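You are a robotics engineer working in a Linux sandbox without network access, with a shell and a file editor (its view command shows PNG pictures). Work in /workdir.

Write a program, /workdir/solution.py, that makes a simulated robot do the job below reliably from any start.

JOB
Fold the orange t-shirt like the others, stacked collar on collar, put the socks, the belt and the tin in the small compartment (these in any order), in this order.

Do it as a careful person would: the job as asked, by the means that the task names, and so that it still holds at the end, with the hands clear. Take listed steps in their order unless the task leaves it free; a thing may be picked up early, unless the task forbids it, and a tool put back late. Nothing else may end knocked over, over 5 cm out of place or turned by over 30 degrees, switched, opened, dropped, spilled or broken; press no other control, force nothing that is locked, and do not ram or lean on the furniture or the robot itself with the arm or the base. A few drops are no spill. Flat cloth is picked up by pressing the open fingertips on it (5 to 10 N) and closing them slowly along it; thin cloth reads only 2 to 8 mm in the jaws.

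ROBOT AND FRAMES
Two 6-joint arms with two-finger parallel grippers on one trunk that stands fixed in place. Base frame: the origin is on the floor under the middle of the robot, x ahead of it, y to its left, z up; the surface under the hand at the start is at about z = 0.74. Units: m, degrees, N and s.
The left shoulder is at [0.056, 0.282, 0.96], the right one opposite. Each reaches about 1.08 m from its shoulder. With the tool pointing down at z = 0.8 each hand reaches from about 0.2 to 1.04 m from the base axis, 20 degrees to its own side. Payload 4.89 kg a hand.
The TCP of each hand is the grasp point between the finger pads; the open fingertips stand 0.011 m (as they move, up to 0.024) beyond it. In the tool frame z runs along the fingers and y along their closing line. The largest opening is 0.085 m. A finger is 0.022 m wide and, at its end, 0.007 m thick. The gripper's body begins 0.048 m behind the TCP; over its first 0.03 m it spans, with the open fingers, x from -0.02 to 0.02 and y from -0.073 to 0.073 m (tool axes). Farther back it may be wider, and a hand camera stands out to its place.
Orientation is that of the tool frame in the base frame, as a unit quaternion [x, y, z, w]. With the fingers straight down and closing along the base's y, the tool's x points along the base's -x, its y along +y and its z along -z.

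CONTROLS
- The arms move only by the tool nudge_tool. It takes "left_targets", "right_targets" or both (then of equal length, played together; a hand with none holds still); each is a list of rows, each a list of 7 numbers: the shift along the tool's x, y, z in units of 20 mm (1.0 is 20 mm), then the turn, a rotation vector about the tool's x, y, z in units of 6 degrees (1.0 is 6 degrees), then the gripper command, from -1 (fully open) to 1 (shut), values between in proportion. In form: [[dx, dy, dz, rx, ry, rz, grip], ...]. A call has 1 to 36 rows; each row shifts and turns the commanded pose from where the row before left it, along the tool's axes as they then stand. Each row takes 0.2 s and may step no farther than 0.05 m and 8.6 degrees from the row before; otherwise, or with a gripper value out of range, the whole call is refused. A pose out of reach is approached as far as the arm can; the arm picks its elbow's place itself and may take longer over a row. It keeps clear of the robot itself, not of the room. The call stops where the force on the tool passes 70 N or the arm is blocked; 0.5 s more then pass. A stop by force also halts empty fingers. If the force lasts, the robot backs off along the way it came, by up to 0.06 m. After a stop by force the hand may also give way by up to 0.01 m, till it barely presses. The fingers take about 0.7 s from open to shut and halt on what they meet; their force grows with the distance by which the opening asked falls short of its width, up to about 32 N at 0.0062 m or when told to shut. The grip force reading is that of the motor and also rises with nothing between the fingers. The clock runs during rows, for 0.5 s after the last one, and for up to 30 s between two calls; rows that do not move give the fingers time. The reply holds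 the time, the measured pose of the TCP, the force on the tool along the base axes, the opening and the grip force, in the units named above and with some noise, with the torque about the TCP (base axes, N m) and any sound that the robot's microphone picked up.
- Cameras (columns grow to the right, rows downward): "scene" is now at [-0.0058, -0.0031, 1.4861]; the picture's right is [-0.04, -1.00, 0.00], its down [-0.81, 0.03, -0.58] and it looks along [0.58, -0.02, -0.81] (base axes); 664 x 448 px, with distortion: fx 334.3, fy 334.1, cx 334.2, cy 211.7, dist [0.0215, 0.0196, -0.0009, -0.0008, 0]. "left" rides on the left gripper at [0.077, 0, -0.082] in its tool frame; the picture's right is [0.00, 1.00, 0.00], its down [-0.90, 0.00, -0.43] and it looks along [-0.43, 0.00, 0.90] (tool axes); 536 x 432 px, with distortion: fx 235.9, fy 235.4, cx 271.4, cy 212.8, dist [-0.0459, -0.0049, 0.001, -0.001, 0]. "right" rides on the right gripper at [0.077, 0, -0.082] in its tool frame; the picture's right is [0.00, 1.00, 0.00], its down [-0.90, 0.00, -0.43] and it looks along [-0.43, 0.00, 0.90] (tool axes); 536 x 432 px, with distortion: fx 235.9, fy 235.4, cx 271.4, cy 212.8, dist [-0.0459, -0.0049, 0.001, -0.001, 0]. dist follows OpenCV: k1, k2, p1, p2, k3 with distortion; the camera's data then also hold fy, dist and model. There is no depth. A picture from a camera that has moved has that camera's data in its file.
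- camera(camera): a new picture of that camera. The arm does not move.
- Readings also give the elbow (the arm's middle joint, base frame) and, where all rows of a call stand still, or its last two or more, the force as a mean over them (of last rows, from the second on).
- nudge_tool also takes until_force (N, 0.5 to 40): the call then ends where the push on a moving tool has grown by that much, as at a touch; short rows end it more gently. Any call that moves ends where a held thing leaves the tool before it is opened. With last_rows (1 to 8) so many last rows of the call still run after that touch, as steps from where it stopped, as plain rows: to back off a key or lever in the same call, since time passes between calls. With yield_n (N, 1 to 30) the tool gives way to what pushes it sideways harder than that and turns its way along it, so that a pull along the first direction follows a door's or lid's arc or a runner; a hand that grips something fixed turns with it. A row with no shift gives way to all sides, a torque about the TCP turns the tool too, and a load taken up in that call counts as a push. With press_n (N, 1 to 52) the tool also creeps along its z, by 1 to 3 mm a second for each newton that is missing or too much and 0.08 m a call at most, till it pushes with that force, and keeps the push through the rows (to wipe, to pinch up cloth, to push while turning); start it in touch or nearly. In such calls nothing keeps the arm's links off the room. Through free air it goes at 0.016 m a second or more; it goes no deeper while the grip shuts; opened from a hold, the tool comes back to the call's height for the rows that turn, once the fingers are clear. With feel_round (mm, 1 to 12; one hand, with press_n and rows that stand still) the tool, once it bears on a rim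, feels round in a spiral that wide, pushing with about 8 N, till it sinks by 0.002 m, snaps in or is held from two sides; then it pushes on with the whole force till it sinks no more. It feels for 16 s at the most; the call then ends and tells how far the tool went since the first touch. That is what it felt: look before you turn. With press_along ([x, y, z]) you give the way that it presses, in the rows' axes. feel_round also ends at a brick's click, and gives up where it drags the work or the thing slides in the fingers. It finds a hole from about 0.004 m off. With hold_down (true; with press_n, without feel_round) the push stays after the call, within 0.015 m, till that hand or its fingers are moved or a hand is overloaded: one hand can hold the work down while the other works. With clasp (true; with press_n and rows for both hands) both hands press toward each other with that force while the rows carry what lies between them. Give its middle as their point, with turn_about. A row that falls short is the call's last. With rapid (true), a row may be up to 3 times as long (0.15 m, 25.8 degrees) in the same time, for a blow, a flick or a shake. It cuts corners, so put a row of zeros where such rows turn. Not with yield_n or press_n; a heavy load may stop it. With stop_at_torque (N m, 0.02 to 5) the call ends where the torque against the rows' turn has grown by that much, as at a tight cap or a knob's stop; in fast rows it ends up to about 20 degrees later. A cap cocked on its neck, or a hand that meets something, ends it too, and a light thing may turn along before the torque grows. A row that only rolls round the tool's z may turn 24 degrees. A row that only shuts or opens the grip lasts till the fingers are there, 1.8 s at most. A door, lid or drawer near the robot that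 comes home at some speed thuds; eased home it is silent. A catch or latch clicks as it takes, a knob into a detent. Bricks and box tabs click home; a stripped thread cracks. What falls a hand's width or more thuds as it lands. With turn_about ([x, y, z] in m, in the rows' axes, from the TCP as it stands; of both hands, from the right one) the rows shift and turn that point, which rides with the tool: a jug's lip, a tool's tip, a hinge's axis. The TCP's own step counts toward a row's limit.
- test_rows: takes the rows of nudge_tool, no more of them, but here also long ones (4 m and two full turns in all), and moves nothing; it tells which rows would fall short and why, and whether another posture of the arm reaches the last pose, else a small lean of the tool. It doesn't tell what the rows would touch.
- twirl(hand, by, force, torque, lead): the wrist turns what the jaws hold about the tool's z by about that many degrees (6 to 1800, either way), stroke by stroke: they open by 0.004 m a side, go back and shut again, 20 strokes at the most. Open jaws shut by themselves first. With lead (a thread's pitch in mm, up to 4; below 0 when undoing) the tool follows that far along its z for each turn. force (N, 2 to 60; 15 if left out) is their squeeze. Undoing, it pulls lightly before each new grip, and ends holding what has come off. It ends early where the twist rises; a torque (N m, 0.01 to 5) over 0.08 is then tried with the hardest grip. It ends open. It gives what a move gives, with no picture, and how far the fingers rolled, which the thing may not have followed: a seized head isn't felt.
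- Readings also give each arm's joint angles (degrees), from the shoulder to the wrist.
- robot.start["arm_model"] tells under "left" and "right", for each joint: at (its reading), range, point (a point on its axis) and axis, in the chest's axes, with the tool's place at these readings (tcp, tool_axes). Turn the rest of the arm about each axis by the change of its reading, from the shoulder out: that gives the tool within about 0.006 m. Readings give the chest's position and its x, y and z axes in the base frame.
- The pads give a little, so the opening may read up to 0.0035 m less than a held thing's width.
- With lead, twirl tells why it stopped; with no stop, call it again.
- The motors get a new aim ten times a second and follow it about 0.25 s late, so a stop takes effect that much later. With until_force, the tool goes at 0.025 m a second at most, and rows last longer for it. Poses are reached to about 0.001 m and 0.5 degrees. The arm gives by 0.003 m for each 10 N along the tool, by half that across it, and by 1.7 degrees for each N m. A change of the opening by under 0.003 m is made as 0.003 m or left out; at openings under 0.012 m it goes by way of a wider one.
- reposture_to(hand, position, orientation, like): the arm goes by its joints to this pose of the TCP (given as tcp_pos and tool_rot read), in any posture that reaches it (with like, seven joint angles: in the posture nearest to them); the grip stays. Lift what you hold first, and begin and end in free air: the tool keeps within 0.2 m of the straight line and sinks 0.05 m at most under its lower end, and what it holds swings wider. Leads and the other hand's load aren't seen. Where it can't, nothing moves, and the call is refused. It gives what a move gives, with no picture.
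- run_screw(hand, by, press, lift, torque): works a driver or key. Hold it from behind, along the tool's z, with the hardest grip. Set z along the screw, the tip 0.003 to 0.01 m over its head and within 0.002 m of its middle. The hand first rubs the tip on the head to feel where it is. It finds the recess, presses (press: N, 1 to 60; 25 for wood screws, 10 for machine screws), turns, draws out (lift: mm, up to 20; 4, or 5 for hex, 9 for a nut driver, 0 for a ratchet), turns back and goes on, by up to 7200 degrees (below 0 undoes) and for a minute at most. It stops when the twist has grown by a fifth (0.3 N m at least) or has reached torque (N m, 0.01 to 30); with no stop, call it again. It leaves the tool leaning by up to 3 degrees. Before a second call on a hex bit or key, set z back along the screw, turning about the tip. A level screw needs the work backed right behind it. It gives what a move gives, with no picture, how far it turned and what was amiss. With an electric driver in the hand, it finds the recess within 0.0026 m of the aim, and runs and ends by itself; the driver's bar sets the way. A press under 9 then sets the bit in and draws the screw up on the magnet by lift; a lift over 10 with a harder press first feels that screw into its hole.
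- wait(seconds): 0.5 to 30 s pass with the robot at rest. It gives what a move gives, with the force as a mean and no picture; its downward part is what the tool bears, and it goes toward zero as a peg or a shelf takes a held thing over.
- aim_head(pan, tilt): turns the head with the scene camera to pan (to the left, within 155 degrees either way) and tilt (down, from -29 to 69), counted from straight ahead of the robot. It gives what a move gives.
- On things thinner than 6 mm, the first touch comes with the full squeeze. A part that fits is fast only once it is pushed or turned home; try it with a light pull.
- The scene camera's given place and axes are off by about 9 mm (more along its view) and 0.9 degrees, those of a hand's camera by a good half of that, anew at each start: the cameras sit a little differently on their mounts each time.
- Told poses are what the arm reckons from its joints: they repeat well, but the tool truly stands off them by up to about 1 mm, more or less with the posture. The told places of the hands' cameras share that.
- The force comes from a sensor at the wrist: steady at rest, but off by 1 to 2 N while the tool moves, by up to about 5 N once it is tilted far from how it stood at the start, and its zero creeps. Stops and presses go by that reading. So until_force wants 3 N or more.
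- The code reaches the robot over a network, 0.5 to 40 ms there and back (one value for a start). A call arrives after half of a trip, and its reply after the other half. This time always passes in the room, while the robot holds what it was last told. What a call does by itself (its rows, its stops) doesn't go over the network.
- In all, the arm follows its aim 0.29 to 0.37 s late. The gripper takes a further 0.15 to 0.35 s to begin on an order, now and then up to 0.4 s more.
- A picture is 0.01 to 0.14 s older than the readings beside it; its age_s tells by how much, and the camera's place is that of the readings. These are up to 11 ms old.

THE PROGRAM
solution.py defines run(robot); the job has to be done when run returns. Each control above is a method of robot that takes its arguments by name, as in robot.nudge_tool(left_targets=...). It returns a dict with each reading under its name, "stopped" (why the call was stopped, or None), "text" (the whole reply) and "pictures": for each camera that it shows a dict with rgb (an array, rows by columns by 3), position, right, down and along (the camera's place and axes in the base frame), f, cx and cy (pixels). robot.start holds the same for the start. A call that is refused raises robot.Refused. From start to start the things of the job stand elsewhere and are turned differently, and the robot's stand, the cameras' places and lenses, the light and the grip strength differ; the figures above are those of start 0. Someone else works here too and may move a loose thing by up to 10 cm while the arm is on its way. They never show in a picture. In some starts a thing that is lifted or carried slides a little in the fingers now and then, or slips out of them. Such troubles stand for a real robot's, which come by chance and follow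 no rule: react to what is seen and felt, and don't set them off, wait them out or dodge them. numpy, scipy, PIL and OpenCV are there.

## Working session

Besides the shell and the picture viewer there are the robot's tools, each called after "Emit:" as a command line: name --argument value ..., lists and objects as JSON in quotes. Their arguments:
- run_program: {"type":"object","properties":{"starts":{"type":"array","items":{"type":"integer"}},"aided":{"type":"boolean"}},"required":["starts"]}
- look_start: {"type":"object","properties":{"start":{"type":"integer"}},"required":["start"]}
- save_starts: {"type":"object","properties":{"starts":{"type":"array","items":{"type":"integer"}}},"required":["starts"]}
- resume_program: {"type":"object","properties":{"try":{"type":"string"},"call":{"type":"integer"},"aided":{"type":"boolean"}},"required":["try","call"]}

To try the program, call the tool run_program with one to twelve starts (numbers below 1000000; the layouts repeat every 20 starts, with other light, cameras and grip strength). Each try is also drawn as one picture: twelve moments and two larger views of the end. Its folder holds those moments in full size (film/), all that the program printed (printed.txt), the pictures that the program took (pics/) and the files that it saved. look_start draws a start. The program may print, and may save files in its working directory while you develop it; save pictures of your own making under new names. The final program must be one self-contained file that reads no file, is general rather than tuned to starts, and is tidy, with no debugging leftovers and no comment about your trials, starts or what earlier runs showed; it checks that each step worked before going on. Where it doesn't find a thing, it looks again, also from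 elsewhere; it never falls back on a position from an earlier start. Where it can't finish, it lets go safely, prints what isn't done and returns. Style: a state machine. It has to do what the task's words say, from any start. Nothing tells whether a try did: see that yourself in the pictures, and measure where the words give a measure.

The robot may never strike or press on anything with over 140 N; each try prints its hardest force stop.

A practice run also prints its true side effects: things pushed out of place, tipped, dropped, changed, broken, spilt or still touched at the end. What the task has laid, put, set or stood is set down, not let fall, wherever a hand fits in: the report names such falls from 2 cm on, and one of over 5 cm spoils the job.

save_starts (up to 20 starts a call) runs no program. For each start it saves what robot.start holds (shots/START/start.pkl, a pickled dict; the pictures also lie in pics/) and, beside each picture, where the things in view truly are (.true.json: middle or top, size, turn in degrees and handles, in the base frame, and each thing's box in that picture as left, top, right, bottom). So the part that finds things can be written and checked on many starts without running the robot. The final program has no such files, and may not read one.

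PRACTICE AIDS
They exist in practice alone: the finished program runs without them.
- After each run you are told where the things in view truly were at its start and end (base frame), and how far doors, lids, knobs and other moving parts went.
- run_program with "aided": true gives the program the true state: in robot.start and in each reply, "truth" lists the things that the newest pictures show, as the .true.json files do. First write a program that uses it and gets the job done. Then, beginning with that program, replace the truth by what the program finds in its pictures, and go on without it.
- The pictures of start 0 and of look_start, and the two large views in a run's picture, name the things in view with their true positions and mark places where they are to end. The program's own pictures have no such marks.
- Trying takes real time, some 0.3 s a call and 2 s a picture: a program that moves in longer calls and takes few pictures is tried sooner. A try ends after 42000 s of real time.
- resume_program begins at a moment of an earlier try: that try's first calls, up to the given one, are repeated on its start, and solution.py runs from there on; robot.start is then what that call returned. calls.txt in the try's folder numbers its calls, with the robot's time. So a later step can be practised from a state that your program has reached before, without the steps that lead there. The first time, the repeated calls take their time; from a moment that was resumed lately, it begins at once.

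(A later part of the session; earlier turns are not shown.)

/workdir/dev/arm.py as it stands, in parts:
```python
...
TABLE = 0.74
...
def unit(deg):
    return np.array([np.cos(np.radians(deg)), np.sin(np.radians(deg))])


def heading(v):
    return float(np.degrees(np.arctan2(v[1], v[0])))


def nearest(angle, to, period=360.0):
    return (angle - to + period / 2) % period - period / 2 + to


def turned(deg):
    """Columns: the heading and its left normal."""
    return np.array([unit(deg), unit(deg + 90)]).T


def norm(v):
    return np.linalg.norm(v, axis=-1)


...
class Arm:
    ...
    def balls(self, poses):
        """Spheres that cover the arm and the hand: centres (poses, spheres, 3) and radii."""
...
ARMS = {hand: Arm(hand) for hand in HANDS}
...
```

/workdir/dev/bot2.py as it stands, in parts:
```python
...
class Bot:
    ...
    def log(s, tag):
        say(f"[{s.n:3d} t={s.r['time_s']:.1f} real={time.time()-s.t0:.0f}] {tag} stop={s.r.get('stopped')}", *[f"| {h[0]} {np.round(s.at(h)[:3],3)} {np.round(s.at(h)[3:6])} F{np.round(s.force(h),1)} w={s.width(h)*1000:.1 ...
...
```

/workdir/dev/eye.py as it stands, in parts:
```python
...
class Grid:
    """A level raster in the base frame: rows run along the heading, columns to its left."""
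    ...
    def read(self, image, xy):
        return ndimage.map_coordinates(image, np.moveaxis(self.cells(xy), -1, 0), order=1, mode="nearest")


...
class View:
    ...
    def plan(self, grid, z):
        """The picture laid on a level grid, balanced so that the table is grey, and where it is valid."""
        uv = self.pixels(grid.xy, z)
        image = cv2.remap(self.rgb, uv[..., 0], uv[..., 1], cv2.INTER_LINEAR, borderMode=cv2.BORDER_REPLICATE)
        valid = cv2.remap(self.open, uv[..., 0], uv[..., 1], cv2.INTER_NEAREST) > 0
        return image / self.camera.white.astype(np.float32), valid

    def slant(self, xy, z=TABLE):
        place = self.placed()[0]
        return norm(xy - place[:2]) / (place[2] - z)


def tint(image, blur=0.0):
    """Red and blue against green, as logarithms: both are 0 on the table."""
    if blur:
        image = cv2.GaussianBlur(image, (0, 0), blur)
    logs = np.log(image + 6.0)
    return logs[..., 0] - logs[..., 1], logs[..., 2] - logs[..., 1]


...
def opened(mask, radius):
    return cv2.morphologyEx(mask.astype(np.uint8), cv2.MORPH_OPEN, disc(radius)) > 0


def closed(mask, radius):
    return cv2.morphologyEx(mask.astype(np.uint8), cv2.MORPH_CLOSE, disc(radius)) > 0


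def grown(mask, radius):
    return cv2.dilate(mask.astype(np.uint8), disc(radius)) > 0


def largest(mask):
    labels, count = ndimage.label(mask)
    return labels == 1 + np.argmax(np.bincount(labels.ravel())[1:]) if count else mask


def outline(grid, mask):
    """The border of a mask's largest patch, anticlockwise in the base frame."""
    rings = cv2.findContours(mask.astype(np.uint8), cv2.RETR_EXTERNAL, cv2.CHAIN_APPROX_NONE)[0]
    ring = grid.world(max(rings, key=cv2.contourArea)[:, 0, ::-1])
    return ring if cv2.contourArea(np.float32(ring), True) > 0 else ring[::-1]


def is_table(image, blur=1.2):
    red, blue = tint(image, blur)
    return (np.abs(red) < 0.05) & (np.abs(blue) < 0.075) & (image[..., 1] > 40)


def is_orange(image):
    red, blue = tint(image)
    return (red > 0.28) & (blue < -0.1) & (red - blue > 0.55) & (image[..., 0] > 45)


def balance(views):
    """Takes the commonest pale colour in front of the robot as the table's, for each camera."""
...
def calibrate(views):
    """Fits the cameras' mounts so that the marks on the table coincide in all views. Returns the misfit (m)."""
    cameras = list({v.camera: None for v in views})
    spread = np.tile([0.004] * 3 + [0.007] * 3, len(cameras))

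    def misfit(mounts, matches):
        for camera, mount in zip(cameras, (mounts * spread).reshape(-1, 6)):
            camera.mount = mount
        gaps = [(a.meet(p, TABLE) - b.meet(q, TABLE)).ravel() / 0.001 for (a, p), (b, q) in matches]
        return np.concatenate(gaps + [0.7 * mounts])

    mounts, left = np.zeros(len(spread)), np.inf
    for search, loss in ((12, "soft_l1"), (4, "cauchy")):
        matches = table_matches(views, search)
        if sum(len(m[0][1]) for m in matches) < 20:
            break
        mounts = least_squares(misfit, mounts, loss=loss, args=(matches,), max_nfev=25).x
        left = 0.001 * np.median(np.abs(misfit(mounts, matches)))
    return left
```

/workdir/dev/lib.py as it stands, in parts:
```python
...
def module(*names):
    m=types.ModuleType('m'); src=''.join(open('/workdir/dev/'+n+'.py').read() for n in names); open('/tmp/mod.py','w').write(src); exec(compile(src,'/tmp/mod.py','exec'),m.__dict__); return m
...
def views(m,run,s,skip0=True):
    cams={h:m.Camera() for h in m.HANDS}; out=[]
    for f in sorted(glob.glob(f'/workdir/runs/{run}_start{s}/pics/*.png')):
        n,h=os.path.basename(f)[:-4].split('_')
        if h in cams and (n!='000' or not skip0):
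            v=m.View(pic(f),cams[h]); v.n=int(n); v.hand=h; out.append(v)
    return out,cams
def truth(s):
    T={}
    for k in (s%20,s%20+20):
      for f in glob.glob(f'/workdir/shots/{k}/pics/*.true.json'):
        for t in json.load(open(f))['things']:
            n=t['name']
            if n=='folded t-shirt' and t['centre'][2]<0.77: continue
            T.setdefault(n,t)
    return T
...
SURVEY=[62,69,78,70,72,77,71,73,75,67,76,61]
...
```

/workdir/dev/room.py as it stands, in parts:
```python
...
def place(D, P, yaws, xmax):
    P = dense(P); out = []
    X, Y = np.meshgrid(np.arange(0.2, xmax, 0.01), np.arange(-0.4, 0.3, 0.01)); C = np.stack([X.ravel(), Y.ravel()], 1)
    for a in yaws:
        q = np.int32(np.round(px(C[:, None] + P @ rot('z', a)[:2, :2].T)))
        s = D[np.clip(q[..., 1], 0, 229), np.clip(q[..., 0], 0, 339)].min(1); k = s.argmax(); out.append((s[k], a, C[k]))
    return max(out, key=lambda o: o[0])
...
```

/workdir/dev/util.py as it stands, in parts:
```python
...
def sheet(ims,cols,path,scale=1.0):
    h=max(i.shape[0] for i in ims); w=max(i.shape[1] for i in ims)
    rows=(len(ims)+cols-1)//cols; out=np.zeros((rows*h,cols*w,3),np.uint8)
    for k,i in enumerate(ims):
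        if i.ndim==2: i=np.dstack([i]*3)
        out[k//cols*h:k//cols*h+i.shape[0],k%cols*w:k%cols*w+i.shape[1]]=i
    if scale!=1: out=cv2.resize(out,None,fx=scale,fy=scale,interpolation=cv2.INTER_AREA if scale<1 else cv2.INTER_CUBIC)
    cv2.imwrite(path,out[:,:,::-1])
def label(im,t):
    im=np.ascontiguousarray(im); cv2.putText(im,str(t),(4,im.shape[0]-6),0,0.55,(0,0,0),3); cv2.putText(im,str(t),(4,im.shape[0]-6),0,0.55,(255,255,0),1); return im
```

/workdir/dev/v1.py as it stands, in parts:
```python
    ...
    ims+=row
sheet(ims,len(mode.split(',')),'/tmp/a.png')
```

```bash
cd /workdir/dev; sed -i 's/spread = np.tile(\[0.004\] \* 3 + \[0.007\] \* 3, len(cameras))/spread = np.tile([0.004, 0.004, 0.007, 0.007, 0.007, 0.007], len(cameras))/' eye.py
cat > things.py <<'E'


# ---------------------------------------------------------------- the table and what stands on it

def mosaic(views, grid, z):
    """Each cell as the view most nearly above it shows it, and where any view does."""
    plans = [v.plan(grid, z) for v in views]
    slants = np.array([np.where(valid, v.slant(grid.xy, z), np.inf) for v, (_, valid) in zip(views, plans)])
    image = np.take_along_axis(np.array([im for im, _ in plans]), slants.argmin(0)[None, ..., None], 0)[0]
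    return image, np.isfinite(slants.min(0))


def level_of(views, grid, region, levels):
    """The height at which the views agree best on a region."""
    def agreement(z):
        marks = []
        for view in views:
            image, valid = view.plan(grid, z)
            logs = np.log(image + 10)
            marks.append((cv2.GaussianBlur(logs, (0, 0), 1.0) - cv2.GaussianBlur(logs, (0, 0), 3.0), valid & region))
        pairs = [(a[p & q].ravel(), b[p & q].ravel()) for i, (a, p) in enumerate(marks) for b, q in marks[:i]]
        return sum(a @ b for a, b in pairs) / (sum(np.sqrt((a @ a) * (b @ b)) for a, b in pairs) + 1e-9)
    return float(levels[np.argmax(ndimage.gaussian_filter1d([agreement(z) for z in levels], 1.0, mode="nearest"))])


def crossing(places, values, level):
    """Where values first fall through a level, or None."""
    k = np.flatnonzero((values[:-1] >= level) & (values[1:] < level))
    return np.interp(level, values[[k[0] + 1, k[0]]], places[[k[0] + 1, k[0]]]) if len(k) else None


def is_sun(image):
    red, blue = tint(image, 0.7)
    return (red + blue < -0.4) & (red > -0.12) & (image[..., 0] > 60)


def is_teal(image):
    red, blue = tint(image, 0.7)
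    return (red < -0.3) & (blue > -0.2) & (blue < 0.3) & (image[..., 1] > 35)


class Pile:
    """The top shirt of the pile: centre, heading of its collar, length, width and height."""

    def __init__(self, views, centre):
        grid = Grid(centre, (0.17, 0.17), 0.002)
        self.top = level_of(views, grid, norm(grid.xy - centre) < 0.085, TABLE + np.arange(0.01, 0.1, 0.002))
        image, _ = mosaic([min(views, key=lambda v: v.slant(centre) + 9 * (1 - v.plan(grid, self.top)[1].mean()))],
                          grid, self.top)
        cloth = largest(opened(is_teal(image), 1))
        hull = cv2.convexHull(np.float32(grid.xy[cloth]))[:, 0]
        inside = cv2.fillPoly(np.zeros(grid.shape, np.uint8), [np.int32(grid.cells(hull)[:, ::-1])], 1) > 0
        sun = grid.xy[largest(is_sun(image) & inside)].mean(0)
        yaw = nearest(cv2.minAreaRect(hull)[2], heading(grid.xy[inside].mean(0) - sun), 90)
        u, v = ((grid.xy[inside] - centre) @ turned(yaw)).T
        bands = [np.abs(u - u.mean() - k) < 0.004 for k in np.linspace(-0.07, 0.07, 15)]
        slope, middle = np.polyfit([u[b].mean() for b in bands], [v[b].mean() for b in bands], 1)
        along = (u.min() + u.max()) / 2
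        self.centre = centre + turned(yaw) @ [along, middle + slope * along]
        self.yaw = nearest(yaw + np.degrees(np.arctan(slope)), 0)
        self.length, self.width = np.ptp(u) + grid.cell, np.ptp(v - slope * u) + grid.cell

    @staticmethod
    def find(views):
        """Roughly where the pile is, or None."""
        grid = Grid((0.62, 0.05), (0.45, 0.75), 0.005)
        image, seen = mosaic(views, grid, TABLE + 0.04)
        cloth = ndimage.binary_fill_holes(closed(largest(opened(is_teal(image) & seen, 2)), 8))
        return grid.xy[cloth].mean(0) if 0.02 < cloth.sum() * grid.cell ** 2 < 0.08 else None


class Box:
    """The box round the pile: the middle of its far rim, its heading, and its small compartment."""

    def __init__(self, views, pile):
        grid = Grid(pile.centre + unit(pile.yaw) * (pile.length / 2 + 0.05), (0.065, 0.14), 0.002, pile.yaw)
        self.rim = level_of(views, grid, np.ones(grid.shape, bool), TABLE + np.arange(0.016, 0.08, 0.002))
        self.far, self.yaw, self.width = grid.centre + unit(pile.yaw) * 0.05, pile.yaw, None
        self.found = self.track(views)
        self.length = (self.far - pile.centre) @ unit(self.yaw) + pile.length / 2 + 0.025
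        grid = Grid(self.far, (0.12, 0.08), 0.001, self.yaw)
        plans = [v.plan(grid, self.rim) for v in views]
        lines = [np.log(im[..., 1] + 10).mean(1) for im, valid in plans if valid[:100].all()]
        ridge = sum(ndimage.gaussian_filter1d(x, 1.5) - ndimage.gaussian_filter1d(x, 5.0) for x in lines)
        self.depth = -grid.u[np.argmax(np.where((grid.u > -0.11) & (grid.u < -0.055), ridge, -9))]

    def track(self, views):
        """Finds the far rim and the side rims again near where they were."""
        fits = []
        for yaw in self.yaw + np.arange(-8, 8.1, 1.0):
            grid = Grid(self.far - unit(self.yaw) * 0.03, (0.075, 0.17), 0.002, yaw)
            plans = [v.plan(grid, self.rim) for v in views]
            solid = np.min([np.where(valid, np.clip(np.hypot(*tint(im, 0.6)) / 0.12, 0, 1), 1) for im, valid in plans], 0)
            across = np.median(solid[grid.u < 0.0], 0)
            along = np.percentile(solid[:, np.abs(grid.v) < 0.09], 35, 1)
            half = len(grid.v) // 2
            edges = (crossing(grid.u[25:], along[25:], 0.55), crossing(grid.v[half:], across[half:], 0.55),
                     crossing(grid.v[half::-1], across[half::-1], 0.55))
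            if None not in edges:
                sharp = np.sum(np.diff(solid[:, np.abs(grid.v) < 0.11].mean(1)) ** 2)
                fits.append((sharp + 0.5 * np.sum(np.diff(solid[grid.u < 0.02].mean(0)) ** 2), yaw, grid, edges))
        if not fits:
            return False
        _, yaw, grid, (far, left, right) = max(fits, key=lambda f: f[0])
        if self.width is not None and abs(left - right - self.width) > 0.012:
            return False
        self.far, self.yaw = grid.centre + grid.axes @ [far, (left + right) / 2], yaw
        self.width = self.width or left - right
        return True

    def local(self, xy):
        return (xy - self.far) @ turned(self.yaw)

    def covers(self, xy, extra=0.0):
        u, v = np.moveaxis(self.local(xy), -1, 0)
        return (u < extra) & (u > -self.length - extra) & (np.abs(v) < self.width / 2 + extra)

    def slot(self, across):
        """A place on the middle line of the small compartment."""
        return self.far + turned(self.yaw) @ [-self.depth / 2 - 0.001, across]

    def holds(self, xy):
        u, v = self.local(xy)
        return -self.depth < u < 0 and abs(v) < self.width / 2


class Room:
    """The table's free surface and the heights of the things on it."""
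    LEVELS = np.array([0.0, 0.035, 0.07, 0.1])

    def __init__(self, views):
        self.grid = grid = Grid((0.62, 0.08), (0.55, 0.85), 0.005)
        self.empty = []
        for level in self.LEVELS:
            plans = [v.plan(grid, TABLE + level) for v in views]
            self.empty.append(np.any([is_table(im, 0.6) & valid for im, valid in plans], 0))
        bare = largest(opened(closed(self.empty[0], 1), 3))
        corners = cv2.boxPoints(cv2.minAreaRect(np.float32(np.argwhere(bare)[:, ::-1])))
        self.table = cv2.fillPoly(np.zeros(grid.shape, np.uint8), [np.int32(np.round(corners))], 1) > 0
        self.things = np.zeros(grid.shape, bool)
        self.edge = self.distance(~self.table)

    def distance(self, mask):
        """Signed distance (m) from a mask."""
        if not mask.any():
            return np.ones(mask.shape)
        return (ndimage.distance_transform_edt(~mask) - ndimage.distance_transform_edt(mask)) * self.grid.cell

    def furnish(self, shirt, box):
        grid = self.grid
        boxed = box.covers(grid.xy)
        rest = (self.edge > 0.02) & ~closed(self.empty[0], 1) & ~box.covers(grid.xy, 0.01)
        rest = opened(rest & ~grown(shirt.covers(grid.xy), 5), 3)
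        self.things = rest | boxed
        solid = [grown(rest, 3) & ~closed(empty, 1) for empty in self.empty[1:]]
        layers = [self.things, opened(solid[0], 2) | boxed] + [opened(s, 4) for s in solid[1:]]
        self.gaps = [self.distance(layer) for layer in layers]

    def room_for_cloth(self, xy):
        """Least distance of points (last but one axis) from the things and from the table's edge."""
        cells = np.clip(np.int32(self.grid.cells(xy) + 0.5), 0, np.array(self.grid.shape) - 1)
        return np.minimum(self.gaps[0], self.edge + 0.005)[cells[..., 0], cells[..., 1]].min(-1)

    def room_for_hand(self, hand, poses):
        """Least distance of a hand from the things, over its poses."""
        centres, radii = ARMS[hand].balls(poses)
        centres, radii = centres[:, -HAND_BALLS:], radii[-HAND_BALLS:]
        return min((np.hypot(np.maximum(self.grid.read(gap, centres[..., :2]), 0),
                             np.maximum(centres[..., 2] - TABLE - level - 0.008, 0)) - radii).min()
                   for gap, level in zip(self.gaps, self.LEVELS))


ITEMS = {"socks": lambda red, blue: (red > 0.3) & (blue > 0.1),
         "belt": lambda red, blue: (blue > 0.45) & (red < 0.05),
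         "tin": lambda red, blue: (red + blue < -0.35) & (red > -0.12) & (red < 0.32)}


class Item:
    """A small thing as seen from above: centre, the heading of its length, length and width."""
    HEIGHT = 0.02

    def __init__(self, points):
        hull = cv2.convexHull(np.float32(points))[:, 0]
        self.yaw = heading(np.linalg.eigh(np.cov(points.T))[1][:, 1])
        local = hull @ turned(self.yaw)
        self.centre = turned(self.yaw) @ (local.min(0) + local.max(0)) / 2
        self.length, self.width = np.ptp(local, axis=0)

    @staticmethod
    def find(name, views, grid, allowed):
        """The thing of that name within the allowed cells of a grid, or None."""
        image, seen = mosaic(views, grid, TABLE + Item.HEIGHT)
        mask = ITEMS[name](*tint(image, 0.6)) & (image.max(-1) > 30) & seen & allowed
        labels, count = ndimage.label(closed(opened(mask, 1), round(0.008 / grid.cell)))
        patches = sorted((grid.xy[labels == k] for k in range(1, count + 1)), key=len, reverse=True)
        for points in patches:
            if len(points) * grid.cell ** 2 > 0.0004:
                item = Item(points)
                if item.length < 0.1:
                    return item
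        return None
E
cat > cloth.py <<'E'


# ---------------------------------------------------------------- the shirt

class Shirt:
    """The orange shirt as it lies: its outline, and the sun and the sea of its print where they show."""

    def __init__(self, views, centre, allowed, z=TABLE + 0.003, reach=0.42):
        self.grid = grid = Grid(centre, (reach, reach), 0.002)
        plans = [v.plan(grid, z) for v in views]
        self.image, seen = mosaic(views, grid, z)
        seen &= allowed(grid.xy)
        core = largest(opened(is_orange(self.image) & seen, 2))
        self.found = core.sum() * grid.cell ** 2 > 0.008
        if not self.found:
            return
        shares = []
        for image, valid in plans:
            red, blue = tint(image, 0.6)
            level = np.median((red - blue)[core & valid]) if (core & valid).sum() > 300 else np.nan
            shares.append(np.where(valid & (level > 0.5), (red - blue) / level, np.nan))
        known = ~np.isnan(shares).all(0)
        whole = np.all([ndimage.binary_fill_holes(closed(np.isnan(s) | (s > 0.38), 1) & seen) for s in shares], 0)
        self.mask = ndimage.binary_fill_holes(largest(opened(whole & known, 2)))
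        self.cut = (grown(self.mask, 2) & ~np.any([valid for _, valid in plans], 0)).any()
        self.area = self.mask.sum() * grid.cell ** 2
        self.centre = grid.xy[self.mask].mean(0)
        ring = outline(grid, self.mask)
        walk = np.r_[0, np.cumsum(norm(np.diff(ring, axis=0)))]
        ring = np.stack([np.interp(np.arange(0, walk[-1], 0.002), walk, c) for c in ring.T], 1)
        self.ring = ndimage.gaussian_filter1d(ring, 1.0, axis=0, mode="wrap")
        red, blue = tint(self.image, 0.7)
        near = closed(self.mask, 15)
        self.sun, self.sea = (self.patch(m & near) for m in (is_sun(self.image), blue - red > 0.3))

    def patch(self, mask):
        points = self.grid.xy[largest(opened(mask, 1))]
        return points if len(points) * self.grid.cell ** 2 > 0.0004 else None

    def covers(self, xy):
        return self.grid.read(np.float32(self.mask), xy) > 0.5

    def corners(self, span=12, least=40):
        """Indices of the outline's convex corners, and the turn (degrees) at each point of it."""
        ahead, behind = np.roll(self.ring, -span, 0) - self.ring, self.ring - np.roll(self.ring, span, 0)
        turn = np.degrees(np.arctan2(behind[:, 0] * ahead[:, 1] - behind[:, 1] * ahead[:, 0], (ahead * behind).sum(1)))
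        return np.flatnonzero((turn == ndimage.maximum_filter1d(turn, span + 1, mode="wrap")) & (turn > least)), turn

    def stretch(self, start, stop):
        return self.ring[np.arange(start, stop) % len(self.ring)]

    def hem(self):
        """The hem's two corners, the left one first as seen from the hem toward the collar, or None."""
        picks, turn = self.corners()
        best, least = None, 1.0
        for i in picks:
            for j in picks:
                a, b = self.ring[i], self.ring[j]
                width = norm(b - a)
                if not 0.24 < width < 0.345:
                    continue
                axes = turned(heading(b - a))
                edge = (self.stretch(i, i + (j - i) % len(self.ring)) - a) @ axes
                first, second = (self.stretch(i - 70, i) - a) @ axes, (self.stretch(j, j + 70) - b) @ axes
                cost = np.abs(edge[:, 1]).mean() / 0.04 + abs(width - 0.305) / 0.2
                cost += (np.abs(first[:, 0]).mean() + np.abs(second[:, 0]).mean()) / 0.08
                if self.sun is not None:
                    across, up = (self.sun.mean(0) - (a + b) / 2) @ axes
                    cost += abs(across) / 0.2 + max(0.0, 0.22 - up) / 0.06
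                if cost < least:
                    best, least = (i, j), cost
        return None if best is None else np.array([self.tip(k) for k in best])

    def tip(self, k):
        """A corner as the meeting of the edges beside it."""
        sides = self.stretch(k - 28, k - 5), self.stretch(k + 6, k + 29)
        normals = np.array([np.linalg.eigh(np.cov(s.T))[1][:, 0] for s in sides])
        if abs(np.linalg.det(normals)) < 0.6:
            return self.ring[k]
        point = np.linalg.solve(normals, [n @ s.mean(0) for n, s in zip(normals, sides)])
        return point if norm(point - self.ring[k]) < 0.012 else self.ring[k]

    def ends(self):
        """Pairs of corners that stick out, those farthest apart first; each with the way it points."""
        picks, turn = self.corners(10, 35)
        ways = {k: self.ring[k] - (self.stretch(k - 14, k - 13)[0] + self.stretch(k + 14, k + 15)[0]) / 2 for k in picks}
        pairs = sorted(((i, j) for i in picks for j in picks if i < j),
                       key=lambda p: -norm(self.ring[p[0]] - self.ring[p[1]]))
        return [[(self.ring[k], ways[k] / norm(ways[k])) for k in pair] for pair in pairs]

    def reach(self, start, way):
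        """How far the cloth extends from a point within it."""
        steps = np.arange(0, 0.5, 0.001)
        inside = self.grid.read(ndimage.gaussian_filter(np.float32(self.mask), 1.0), start + steps[:, None] * way)
        return crossing(steps, inside, 0.5) or 0.0

    def neck(self, yaw):
        """The middle of the top edge, found by the symmetry of the collar and the shoulders."""
        sun, axes = self.sun.mean(0), turned(yaw)
        u, v = ((self.ring - sun) @ axes).T
        lanes = np.arange(-0.11, 0.1101, 0.002)
        top = np.array([u[np.abs(v - lane) < 0.002].max(initial=0.0) for lane in lanes])
        offsets = np.arange(-0.07, 0.0701, 0.002)
        costs = []
        for shift in np.arange(-0.03, 0.0301, 0.001):
            odd = np.interp(shift + offsets, lanes, top) - np.interp(shift - offsets, lanes, top)
            slope = odd @ offsets / (offsets @ offsets)
            costs.append((np.mean((odd - slope * offsets) ** 2) + (0.1 * shift) ** 2, shift))
        shift = min(costs)[1]
        return sun + axes @ [top[np.abs(lanes - shift) < 0.012].mean(), shift]
E
sed -i 's/^FULL = 0.085 .*/&\nHAND_BALLS = 10         # how many of an arm'"'"'s spheres, the last ones, cover its hand/' arm.py
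cat > t6.py <<'E'
from lib import *
import time
m=module('arm','eye','things','cloth'); ims=[]
for s in SURVEY:
    V,c=views(m,'009',s); T=truth(s); t0=time.time(); m.balance(V[:8]); m.calibrate(V[:9]); V=V[:9]
    room=m.Room(V); p=m.Pile(V,m.Pile.find(V[:8])); b=m.Box(V,p)
    sh=m.Shirt(V,(0.55,0.0),lambda xy:(room.grid.read(room.edge,xy)>-0.02)&~b.covers(xy)); room.furnish(sh,b); t0=time.time()-t0
    tp=T['folded t-shirt']; tc=T['small compartment']
    out=f"{s} {t0:.1f}s pile d={np.round((p.centre-tp['centre'][:2])@m.turned(p.yaw)*1000)} yaw {m.nearest(p.yaw-tp['yaw'],0,90):.1f} {p.length:.3f} {p.width:.3f} top {p.top:.3f} | box {b.found} rim {b.rim:.3f} w {b.width:.3f} l {b.length:.3f} depth {b.depth:.3f} d={np.round((b.slot(0)-tc['top'][:2])@m.turned(b.yaw)*1000)} yaw {m.nearest(b.yaw-tc['yaw'],0,90):.1f}"
    g=m.Grid((0.7,0.2),(0.35,0.5),0.002)
    for n in m.ITEMS:
        it=m.Item.find(n,V,g,~b.covers(g.xy)&~sh.covers(g.xy)&(room.grid.read(room.edge,g.xy)>0))
        out+=f" | {n} "+(f"{np.round((it.centre-T[n]['centre'][:2])*1000)} {it.length*1000:.0f}x{it.width*1000:.0f}" if it else 'NONE')
    print(out)
    im=m.mosaic(V,room.grid,0.74)[0]*0.8; im[~room.table]*=0.3
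    for k,col in enumerate([(255,0,0),(255,255,0),(0,255,255),(255,0,255)]): im[np.abs(room.gaps[k]+0.004)<0.003]=col
    for q in np.int32(room.grid.cells(sh.ring)+.5): im[q[0],q[1]]=(0,0,255)
    ims.append(label(cv2.resize(up(im),None,fx=1.4,fy=1.4),s))
sheet(ims,4,'/tmp/a.png')
E
python3 t6.py
```

```text
 ** On entry to DLASCL parameter number  4 had an illegal value
 ** On entry to DLASCL parameter number  4 had an illegal value
 ** On entry to DLASCL parameter number  4 had an illegal value
 ** On entry to DLASCL parameter number  4 had an illegal value
 ** On entry to DLASCL parameter number  5 had an illegal value
 ** On entry to DLASCL parameter number  4 had an illegal value/tmp/mod.py:401: RuntimeWarning: Mean of empty slice.
  sun = grid.xy[largest(is_sun(image) & inside)].mean(0)
numpy/_core/_methods.py:136: RuntimeWarning: invalid value encountered in divide
  ret = um.true_divide(
/tmp/mod.py:405: RuntimeWarning: Mean of empty slice.
  slope, middle = np.polyfit([u[b].mean() for b in bands], [v[b].mean() for b in bands], 1)
numpy/_core/_methods.py:144: RuntimeWarning: invalid value encountered in scalar divide
  ret = ret.dtype.type(ret / rcount)
Traceback (most recent call last):
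  File "/workdir/dev/t6.py", line 6, in <module>
    room=m.Room(V); p=m.Pile(V,m.Pile.find(V[:8])); b=m.Box(V,p)
                      ~~~~~~^^^^^^^^^^^^^^^^^^^^^^
  File "/tmp/mod.py", line 405, in __init__
    slope, middle = np.polyfit([u[b].mean() for b in bands], [v[b].mean() for b in bands], 1)
                    ~~~~~~~~~~^^^^^^^^^^^^^^^^^^^^^^^^^^^^^^^^^^^^^^^^^^^^^^^^^^^^^^^^^^^^^^^
numpy.linalg.LinAlgError: SVD did not converge in Linear Least Squares
```

View /tmp/a.png

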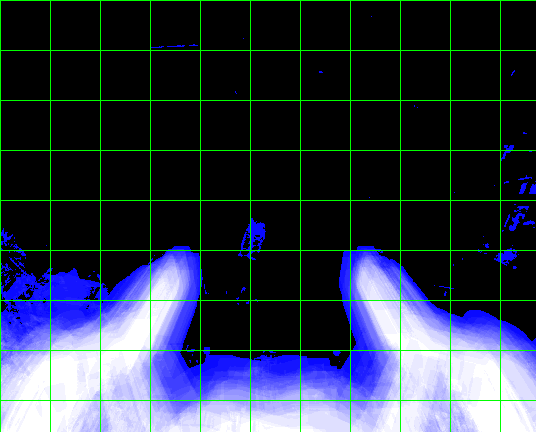

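```bash
cd /workdir/dev; rm /tmp/a.png; cat > t7.py <<'E'
from lib import *
m=module('arm','eye','things','cloth'); D={}
for s in SURVEY:
    V,c=views(m,'009',s); T=truth(s); m.balance(V[:8]); m.calibrate(V[:9])
    p=T['folded t-shirt']; pc=np.array(p['centre'][:2]); A=m.turned(m.nearest(p['yaw']+90,0,180))
    spots={'teal':(pc+A@[0.035,0.055],0.786),'sun':(pc+A@[-0.037,0],0.786),'white':(pc+A@[-0.07,0],0.786),'sea':(pc+A@[-0.095,0],0.786),'floor':(T['small compartment']['top'][:2],0.744),'heap':(T['orange t-shirt']['centre'][:2]+np.array([0,0.03]),0.8)}
    for n in ('socks','belt','tin'): spots[n]=(np.array(T[n]['centre'][:2])+m.unit(T[n]['yaw']+90)*(0.017 if n=='socks' else 0),T[n]['foot_top_z'][1]-0.002)
    spots['tray']=((np.array(T['belt']['centre'][:2])+T['tin']['centre'][:2])/2+m.unit(T['tin']['yaw']+90)*0.025,0.744)
    if 'pressing basket' in T: spots['basket']=(T['pressing basket']['centre'][:2],0.745)
    for n,(xy,z) in spots.items():
        g=m.Grid(xy,(0.005,0.005),0.001)
        for v in V:
            im,ok=v.plan(g,z)
            if ok.all() and v.slant(np.array(xy))<0.6:
                r,b=m.tint(im); D.setdefault(n,[]).append([np.median(r),np.median(b),np.median(im[...,1])])
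for n,x in D.items():
    x=np.array(x); print(f'{n:7}',len(x),*[np.round(np.percentile(x[:,k],[2,50,98]),2) for k in range(3)])
E
python3 t7.py
```

```text
teal    35 [-0.55 -0.51 -0.49] [0.01 0.06 0.09] [112.03 150.53 189.64]
sun     41 [0.11 0.18 0.3 ] [-0.84 -0.69 -0.37] [147.32 206.8  239.08]
white   42 [-0.04  0.06  0.09] [0.04 0.07 0.11] [146.75 209.58 254.33]
sea     35 [-0.54 -0.5  -0.44] [0.07 0.2  0.27] [ 65.35 101.16 135.98]
floor   55 [0.04 0.09 0.12] [-0.    0.04  0.06] [177.43 213.12 254.88]
heap    41 [0.39 0.58 0.67] [-0.48 -0.41 -0.3 ] [ 45.65  99.01 168.95]
socks   33 [0.36 0.5  0.59] [0.16 0.23 0.26] [103.15 139.15 170.86]
belt    41 [-0.3  -0.27 -0.25] [0.54 0.62 0.68] [ 66.14  85.59 115.93]
tin     44 [0.06 0.14 0.21] [-1.2  -0.43 -0.21] [175.53 209.75 243.58]
tray    42 [0.05 0.08 0.1 ] [0.05 0.1  0.13] [112.81 151.86 204.11]
basket  20 [-0.73 -0.64 -0.52] [-0.47 -0.42 -0.38] [121.75 152.06 209.4 ]
```

```bash
cd /workdir/dev; python3 - <<'E'
s=open('things.py').read()
s=s.replace('''def is_sun(image):
    red, blue = tint(image, 0.7)
    return (red + blue < -0.4) & (red > -0.12) & (image[..., 0] > 60)
''','''def is_yellow(image):
    red, blue = tint(image, 0.7)
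    return (blue < -0.16) & (red > -0.08) & (red < -0.62 * blue) & (image[..., 0] > 70)


def is_pink(image):
    red, blue = tint(image, 0.7)
    return (red > 0.24) & (blue > 0.12) & (image[..., 0] > 50)


def is_blue(image):
    red, blue = tint(image, 0.7)
    return (blue > 0.36) & (red < 0.05) & (image[..., 2] > 35)
''').replace('is_sun(','is_yellow(')
s=s.replace('''ITEMS = {"socks": lambda red, blue: (red > 0.3) & (blue > 0.1),
         "belt": lambda red, blue: (blue > 0.45) & (red < 0.05),
         "tin": lambda red, blue: (red + blue < -0.35) & (red > -0.12) & (red < 0.32)}''','''ITEMS = {"socks": is_pink, "belt": is_blue, "tin": is_yellow}''')
s=s.replace("mask = ITEMS[name](*tint(image, 0.6)) & (image.max(-1) > 30) & seen & allowed","mask = ITEMS[name](image) & seen & allowed")
s=s.replace("(red < -0.3) & (blue > -0.2) & (blue < 0.3)","(red < -0.26) & (blue > -0.15) & (blue < 0.32)")
open('things.py','w').write(s)
s=open('cloth.py').read().replace('is_sun(','is_yellow('); open('cloth.py','w').write(s)
E
python3 t6.py
```

```text
62 5.1s pile d=[-1. -0.] yaw 0.0 0.219 0.180 top 0.778 | box True rim 0.774 w 0.235 l 0.349 depth 0.074 d=[1. 0.] yaw 0.0 | socks [1. 0.] 53x33 | belt [-1.  0.] 50x38 | tin [-6.  1.] 37x31
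69 4.1s pile d=[-4. -2.] yaw 1.4 0.221 0.182 top 0.778 | box True rim 0.774 w 0.241 l 0.351 depth 0.076 d=[-1. -2.] yaw -0.6 | socks [-0.  0.] 59x39 | belt [ 2. -2.] 49x45 | tin [-1. -2.] 38x35
78 4.0s pile d=[-2.  1.] yaw 0.7 0.219 0.179 top 0.778 | box True rim 0.774 w 0.240 l 0.350 depth 0.076 d=[1. 1.] yaw -0.3 | socks [2. 1.] 59x37 | belt [4. 2.] 50x42 | tin [-0.  2.] 40x36
70 4.2s pile d=[-5. -2.] yaw 0.3 0.222 0.183 top 0.772 | box True rim 0.774 w 0.022 l 0.350 depth 0.073 d=[-2.  1.] yaw 0.3 | socks [-0. -2.] 53x36 | belt [-1. -4.] 48x43 | tin [-1. -2.] 38x37
72 3.8s pile d=[-4. -1.] yaw 1.5 0.222 0.183 top 0.776 | box True rim 0.774 w 0.238 l 0.351 depth 0.075 d=[-1. -1.] yaw -0.5 | socks [0. 0.] 58x44 | belt [ 2. -1.] 50x42 | tin [-1. -1.] 40x38
77 3.9s pile d=[-4.  1.] yaw 1.0 0.219 0.183 top 0.778 | box True rim 0.776 w 0.233 l 0.347 depth 0.074 d=[-3.  1.] yaw 0.0 | socks [-0.  1.] 55x38 | belt [-1. -1.] 53x42 | tin [-1.  1.] 42x38
71 3.9s pile d=[-2.  1.] yaw 1.0 0.218 0.176 top 0.778 | box True rim 0.774 w 0.240 l 0.350 depth 0.075 d=[1. 1.] yaw -0.0 | socks [0. 2.] 63x45 | belt [ 2. -1.] 55x43 | tin [-1.  2.] 41x35
73 3.9s pile d=[-2. -0.] yaw 0.6 0.218 0.180 top 0.780 | box True rim 0.776 w 0.237 l 0.349 depth 0.075 d=[ 1. -1.] yaw -0.4 | socks [1. 1.] 57x39 | belt [0. 3.] 55x42 | tin [1. 2.] 43x37
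75 3.7s pile d=[-5. -3.] yaw 1.7 0.225 0.186 top 0.772 | box True rim 0.774 w 0.242 l 0.352 depth 0.075 d=[-3. -1.] yaw -0.3 | socks [-0. -2.] 65x50 | belt [-0. -3.] 56x44 | tin [-2. -1.] 40x37
67 3.9s pile d=[-2. -1.] yaw 0.5 0.215 0.178 top 0.776 | box True rim 0.770 w 0.224 l 0.345 depth 0.073 d=[-0.  5.] yaw -0.5 | socks [ 2. -1.] 50x30 | belt [-0. -1.] 44x41 | tin [ 0. -1.] 40x38
76 4.0s pile d=[-2. -2.] yaw 1.2 0.220 0.182 top 0.778 | box True rim 0.774 w 0.233 l 0.349 depth 0.074 d=[ 1. -1.] yaw 0.2 | socks [ 2. -1.] 58x40 | belt [-0. -1.] 49x42 | tin [ 0. -1.] 39x36
61 3.9s pile d=[-5. -4.] yaw 1.2 0.222 0.183 top 0.778 | box True rim 0.774 w 0.065 l 0.350 depth 0.074 d=[ -1. -13.] yaw 0.2 | socks [-1. -1.] 57x35 | belt [-5. -2.] 59x42 | tin [-2. -0.] 47x40
```

View /tmp/a.png

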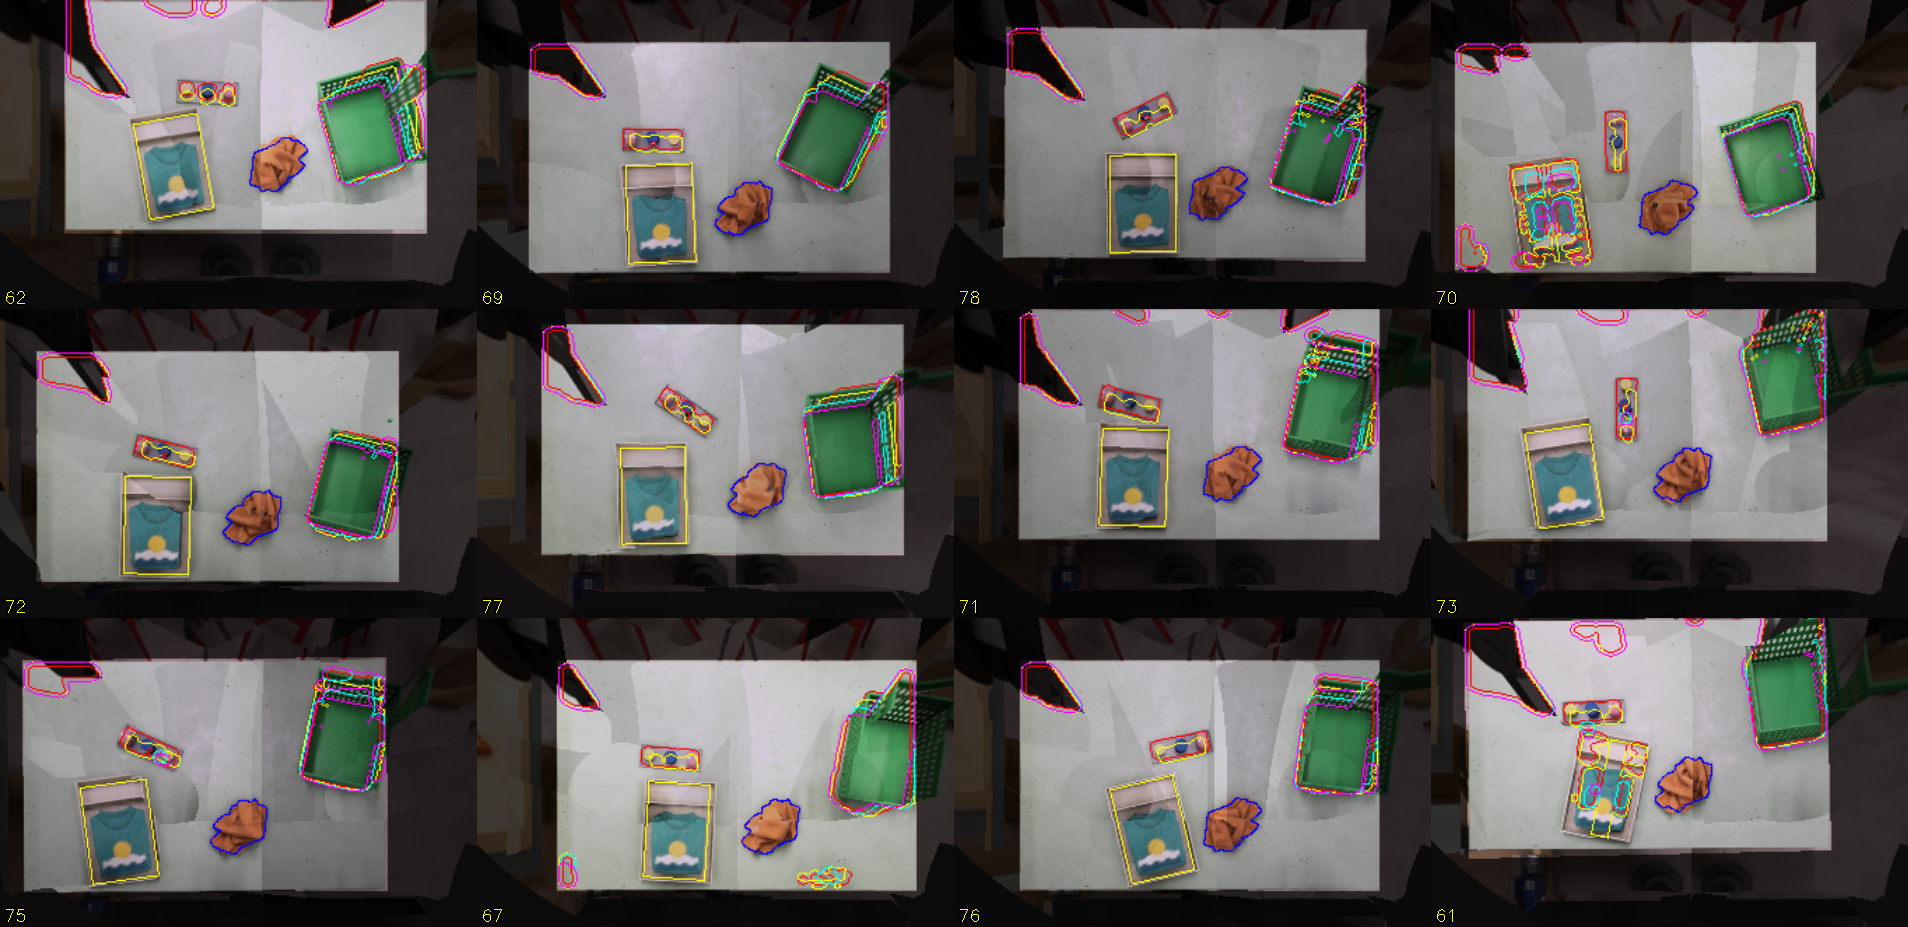

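```bash
cd /workdir/dev; python3 - <<'E'
s=open('things.py').read()
a=s.index('class Box:'); b=s.index('    def local(self, xy):')
s=s[:a]+'''class Box:
    """The box round the pile: the middle of its far rim, its heading, its size and its small compartment's depth."""

    def __init__(self, views, pile):
        grid = Grid(pile.centre + unit(pile.yaw) * (pile.length / 2 + 0.05), (0.065, 0.14), 0.002, pile.yaw)
        self.rim = level_of(views, grid, np.ones(grid.shape, bool), TABLE + np.arange(0.016, 0.08, 0.002))
        self.far, self.yaw = grid.centre + unit(pile.yaw) * 0.05, pile.yaw
        self.fit(views, np.arange(pile.width + 0.02, pile.width + 0.1, 0.001), np.arange(0.055, 0.11, 0.001), 0.03)
        self.length = (self.far - pile.centre) @ unit(self.yaw) + pile.length / 2 + 0.025

    def track(self, views):
        """Finds the box again near where it was."""
        self.fit(views, np.array([self.width]), np.array([self.depth]), 0.03)

    def fit(self, views, widths, depths, shift):
        """The rims are thin bright lines that all views show in the same place."""
        grid = Grid(self.far - unit(self.yaw) * 0.05, (0.11, 0.19), 0.0015, self.yaw)
        lines, count = np.zeros(grid.shape), np.zeros(grid.shape)
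        for view in views:
            image, valid = view.plan(grid, self.rim)
            grey = np.log(image[..., 0] + 20)
            lines += valid * np.clip(cv2.GaussianBlur(grey, (0, 0), 1.0) - cv2.GaussianBlur(grey, (0, 0), 3.0), -0.1, 0.1)
            count += valid
        lines /= np.maximum(count, 1)
        moves, fits = np.arange(-shift, shift, 0.001)[:, None], []
        for yaw in self.yaw + np.arange(-7, 7.1, 0.5):
            axes = turned(yaw)

            def bright(u, v):
                return grid.read(lines, self.far + np.stack(np.broadcast_arrays(u, v), -1) @ axes.T)

            us, vs = np.arange(-0.15, 0.05, 0.001), np.arange(-0.18, 0.18, 0.001)
            along = bright(us[:, None], np.linspace(-0.09, 0.09, 30)).mean(1)
            across = bright(np.linspace(-0.11, -0.01, 20), vs[:, None]).mean(1)
            ends = np.interp(moves, us, along) + np.interp(moves - depths, us, along)
            sides = np.interp(moves + widths / 2, vs, across) + np.interp(moves - widths / 2, vs, across)
            (u, deep), (v, wide) = (np.unravel_index(np.argmax(x), x.shape) for x in (ends, sides))
            far = self.far + axes @ [moves[u, 0], moves[v, 0]]
            fits.append((ends.max() + sides.max(), far, yaw, widths[wide], depths[deep]))
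        self.contrast, self.far, self.yaw, self.width, self.depth = max(fits, key=lambda f: f[0])

'''+s[b:]
s=s.replace("[-self.depth / 2 - 0.001, across]","[-self.depth / 2, across]")
s=s.replace("boxed = box.covers(grid.xy)","boxed = box.covers(grid.xy, 0.003)").replace("~box.covers(grid.xy, 0.01)","~box.covers(grid.xy, 0.012)")
open('things.py','w').write(s)
s=open('t6.py').read().replace("{b.found}","{b.contrast:.2f}"); open('t6.py','w').write(s)
E
python3 t6.py | cut -c1-5,60-140
cat > t8.py <<'E'
from lib import *
import re,ast
m=module('arm','eye','things','cloth'); ims=[]
jobs=[('007',s) for s in (8,28,48,5,25,11,0,3,14,34,19,17)]
which=sys.argv[1]
for run,s in jobs:
    V,c=views(m,run,s,False); T=truth(s)
    log=[l for l in open(f'/workdir/runs/{run}_start{s}/log.txt') if l.startswith('TRUTH')]
    tr={l.split()[1]:ast.literal_eval(l.split(' ',2)[2]) for l in log if 'None' not in l}
    looks={'laid1':(11,12),'laid2':(24,25),'side1':(39,40),'side-1':(54,55)}
    if s==5: looks={'laid1':(11,12),'laid2':(25,26),'side1':(40,41),'side-1':(55,56)}
    good=[v for v in V if v.n==0 or any(v.n in x for x in looks.values())]
    m.balance(good[:4]); m.calibrate(good)
    if which not in tr: continue
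    t=tr[which]; W=[v for v in V if v.n in looks[which]]
    sh=m.Shirt(W,t['centre'],lambda xy:np.ones(xy.shape[:-1],bool)); h=sh.hem(); P=np.array(t['own_corners'])[:2,:2]
    out=f"{s} area {sh.area:.3f} cut {sh.cut} sun {None if sh.sun is None else round(len(sh.sun)*4e-6,4)} sea {None if sh.sea is None else round(len(sh.sea)*4e-6,4)}"
    im=sh.image.copy(); g=sh.grid
    for q in np.int32(g.cells(sh.ring)+.5): im[q[0],q[1]]=(0,0,255)
    dot=lambda p,col:cv2.circle(im,tuple(np.int32(g.cells(p)+.5)[::-1].tolist()),3,col,1)
    for p in P: dot(p,(0,255,0))
    dot(t['neck'][:2],(0,255,0))
    if h is not None:
        A=m.turned(m.heading(h[1]-h[0])+90)
        out+=' hem '+' '.join(str(np.round((p-P[np.argmin(m.norm(P-p))])@A*1000)) for p in h)+f' w {m.norm(h[1]-h[0]):.3f}'
        dot(h[0],(255,0,0)); dot(h[1],(255,0,255))
        if which=='laid2':
            yaw=m.heading(sh.sun.mean(0)-h.mean(0)); n=sh.neck(yaw); dot(n,(255,0,0)); out+=f" neck {np.round((n-t['neck'][:2])@A*1000)} len {m.norm(n-h.mean(0)):.3f} sun-neck {np.round((sh.sun.mean(0)-n)@m.turned(yaw),3)}"
    if which.startswith('side'):
        yaw=m.heading(sh.sun.mean(0)-P.mean(0)*0-sh.centre); n=sh.neck(m.heading(np.array(t['neck'][:2])-sh.sun.mean(0))); dot(n,(255,0,0))
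    print(out); ims.append(label(up(im)[60:-60,60:-60],s))
sheet(ims,6,'/tmp/%s.png'%which)
E
python3 t8.py laid1; python3 t8.py laid2; python3 -c "
import cv2,numpy as np
cv2.imwrite('/tmp/a.png',np.vstack([cv2.imread('/tmp/laid1.png'),cv2.imread('/tmp/laid2.png')]))"
```

```text
62 3.x 0.28 rim 0.774 w 0.236 l 0.349 depth 0.075 d=[2. 1.] yaw 0.5 | socks [1. 0.] 53
69 3.x 0.38 rim 0.774 w 0.237 l 0.350 depth 0.075 d=[-0. -1.] yaw -0.1 | socks [-0.  0
78 4.x 0.37 rim 0.774 w 0.236 l 0.349 depth 0.075 d=[1. 1.] yaw -0.3 | socks [2. 1.] 5
70 3.x 0.31 rim 0.774 w 0.236 l 0.352 depth 0.075 d=[-0. -2.] yaw 0.3 | socks [-0. -2.
72 3.x 0.37 rim 0.774 w 0.237 l 0.352 depth 0.075 d=[1. 0.] yaw -0.5 | socks [0. 0.] 5
77 3.x 0.31 rim 0.776 w 0.237 l 0.349 depth 0.075 d=[-0.  1.] yaw 0.5 | socks [-0.  1.
71 3.x 0.34 rim 0.774 w 0.236 l 0.349 depth 0.074 d=[2. 2.] yaw 0.5 | socks [0. 2.] 63
73 3.x 0.34 rim 0.776 w 0.236 l 0.348 depth 0.074 d=[ 2. -0.] yaw 0.1 | socks [1. 1.] 
75 5.x 0.36 rim 0.774 w 0.238 l 0.352 depth 0.075 d=[-2. -0.] yaw 0.2 | socks [-0. -2.
67 5.x 0.26 rim 0.770 w 0.238 l 0.348 depth 0.075 d=[ 2. -1.] yaw 0.0 | socks [ 2. -1.
76 5.x 0.35 rim 0.774 w 0.236 l 0.350 depth 0.075 d=[ 3. -1.] yaw 0.2 | socks [ 2. -1.
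61 4.x 0.32 rim 0.774 w 0.236 l 0.351 depth 0.074 d=[-0. -2.] yaw 0.2 | socks [-1. -1.
8 area 0.101 cut True sun 0.0024 sea None hem [-13.   7.] [-19. -11.] w 0.298
28 area 0.099 cut True sun 0.0021 sea None hem [-5. -2.] [-13. -15.] w 0.299
48 area 0.101 cut True sun 0.0024 sea 0.0011 hem [4. 1.] [ -3. -11.] w 0.302
5 area 0.098 cut True sun 0.0016 sea None hem [-10.   5.] [-20. -17.] w 0.311
25 area 0.100 cut True sun 0.0017 sea None hem [-5. -3.] [ -6. -15.] w 0.300
11 area 0.099 cut True sun 0.001 sea None hem [-2. -2.] [-14. -18.] w 0.315
0 area 0.099 cut True sun 0.0021 sea None hem [-3.  7.] [-9.  9.] w 0.303
3 area 0.100 cut True sun 0.002 sea None hem [-0. -0.] [ -9. -13.] w 0.300
14 area 0.087 cut True sun 0.0022 sea None hem [-2.  3.] [-0. -1.] w 0.316
34 area 0.089 cut True sun 0.0021 sea None hem [2. 4.] [ 4. -0.] w 0.316
19 area 0.091 cut True sun 0.0021 sea None hem [-1. -6.] [ -0. -12.] w 0.317
17 area 0.089 cut True sun 0.0019 sea None hem [-0.  5.] [4. 6.] w 0.312
8 area 0.141 cut True sun 0.0024 sea 0.0012 hem [-13.   8.] [-16. -15.] w 0.323 neck [-8.  5.] len 0.406 sun-neck [-0.125  0.007]
28 area 0.136 cut True sun 0.0025 sea 0.0009 hem [-12.  -5.] [-12. -21.] w 0.314 neck [-5. -3.] len 0.411 sun-neck [-0.126  0.01 ]
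48 area 0.130 cut True sun 0.0021 sea 0.0013 hem [3. 1.] [ -6. -10.] w 0.320 neck [11. 11.] len 0.395 sun-neck [-0.109  0.011]
5 area 0.132 cut True sun 0.0021 sea None hem [-12.  10.] [-18. -14.] w 0.329 neck [-6.  6.] len 0.401 sun-neck [-0.124  0.008]
25 area 0.137 cut True sun 0.0023 sea 0.0006 hem [-8. -1.] [-8. -7.] w 0.321 neck [ 8. -7.] len 0.399 sun-neck [-0.11   0.017]
11 area 0.136 cut True sun 0.0023 sea 0.0014 hem [-11.   5.] [ -8. -22.] w 0.330 neck [-2.  4.] len 0.400 sun-neck [-0.122  0.005]
0 area 0.146 cut True sun 0.0024 sea 0.0012 hem [-6.  9.] [-8.  0.] w 0.323 neck [-4.  6.] len 0.414 sun-neck [-0.126  0.011]
3 area 0.137 cut True sun 0.0024 sea 0.0012 hem [-2.  3.] [-11. -15.] w 0.326 neck [-0. -0.] len 0.407 sun-neck [-0.123  0.01 ]
14 area 0.129 cut True sun 0.0023 sea None hem [-16.   4.] [-4. -5.] w 0.297 neck [ 38. -12.] len 0.395 sun-neck [-0.088  0.005]
34 area 0.125 cut True sun 0.0022 sea None hem [-31.  12.] [-5. -2.] w 0.297 neck [28.  2.] len 0.397 sun-neck [-0.086  0.003]
19 area 0.140 cut True sun 0.0024 sea None hem [-0.  6.] [ 2. -7.] w 0.303 neck [25.  9.] len 0.406 sun-neck [-0.1    0.001]
```

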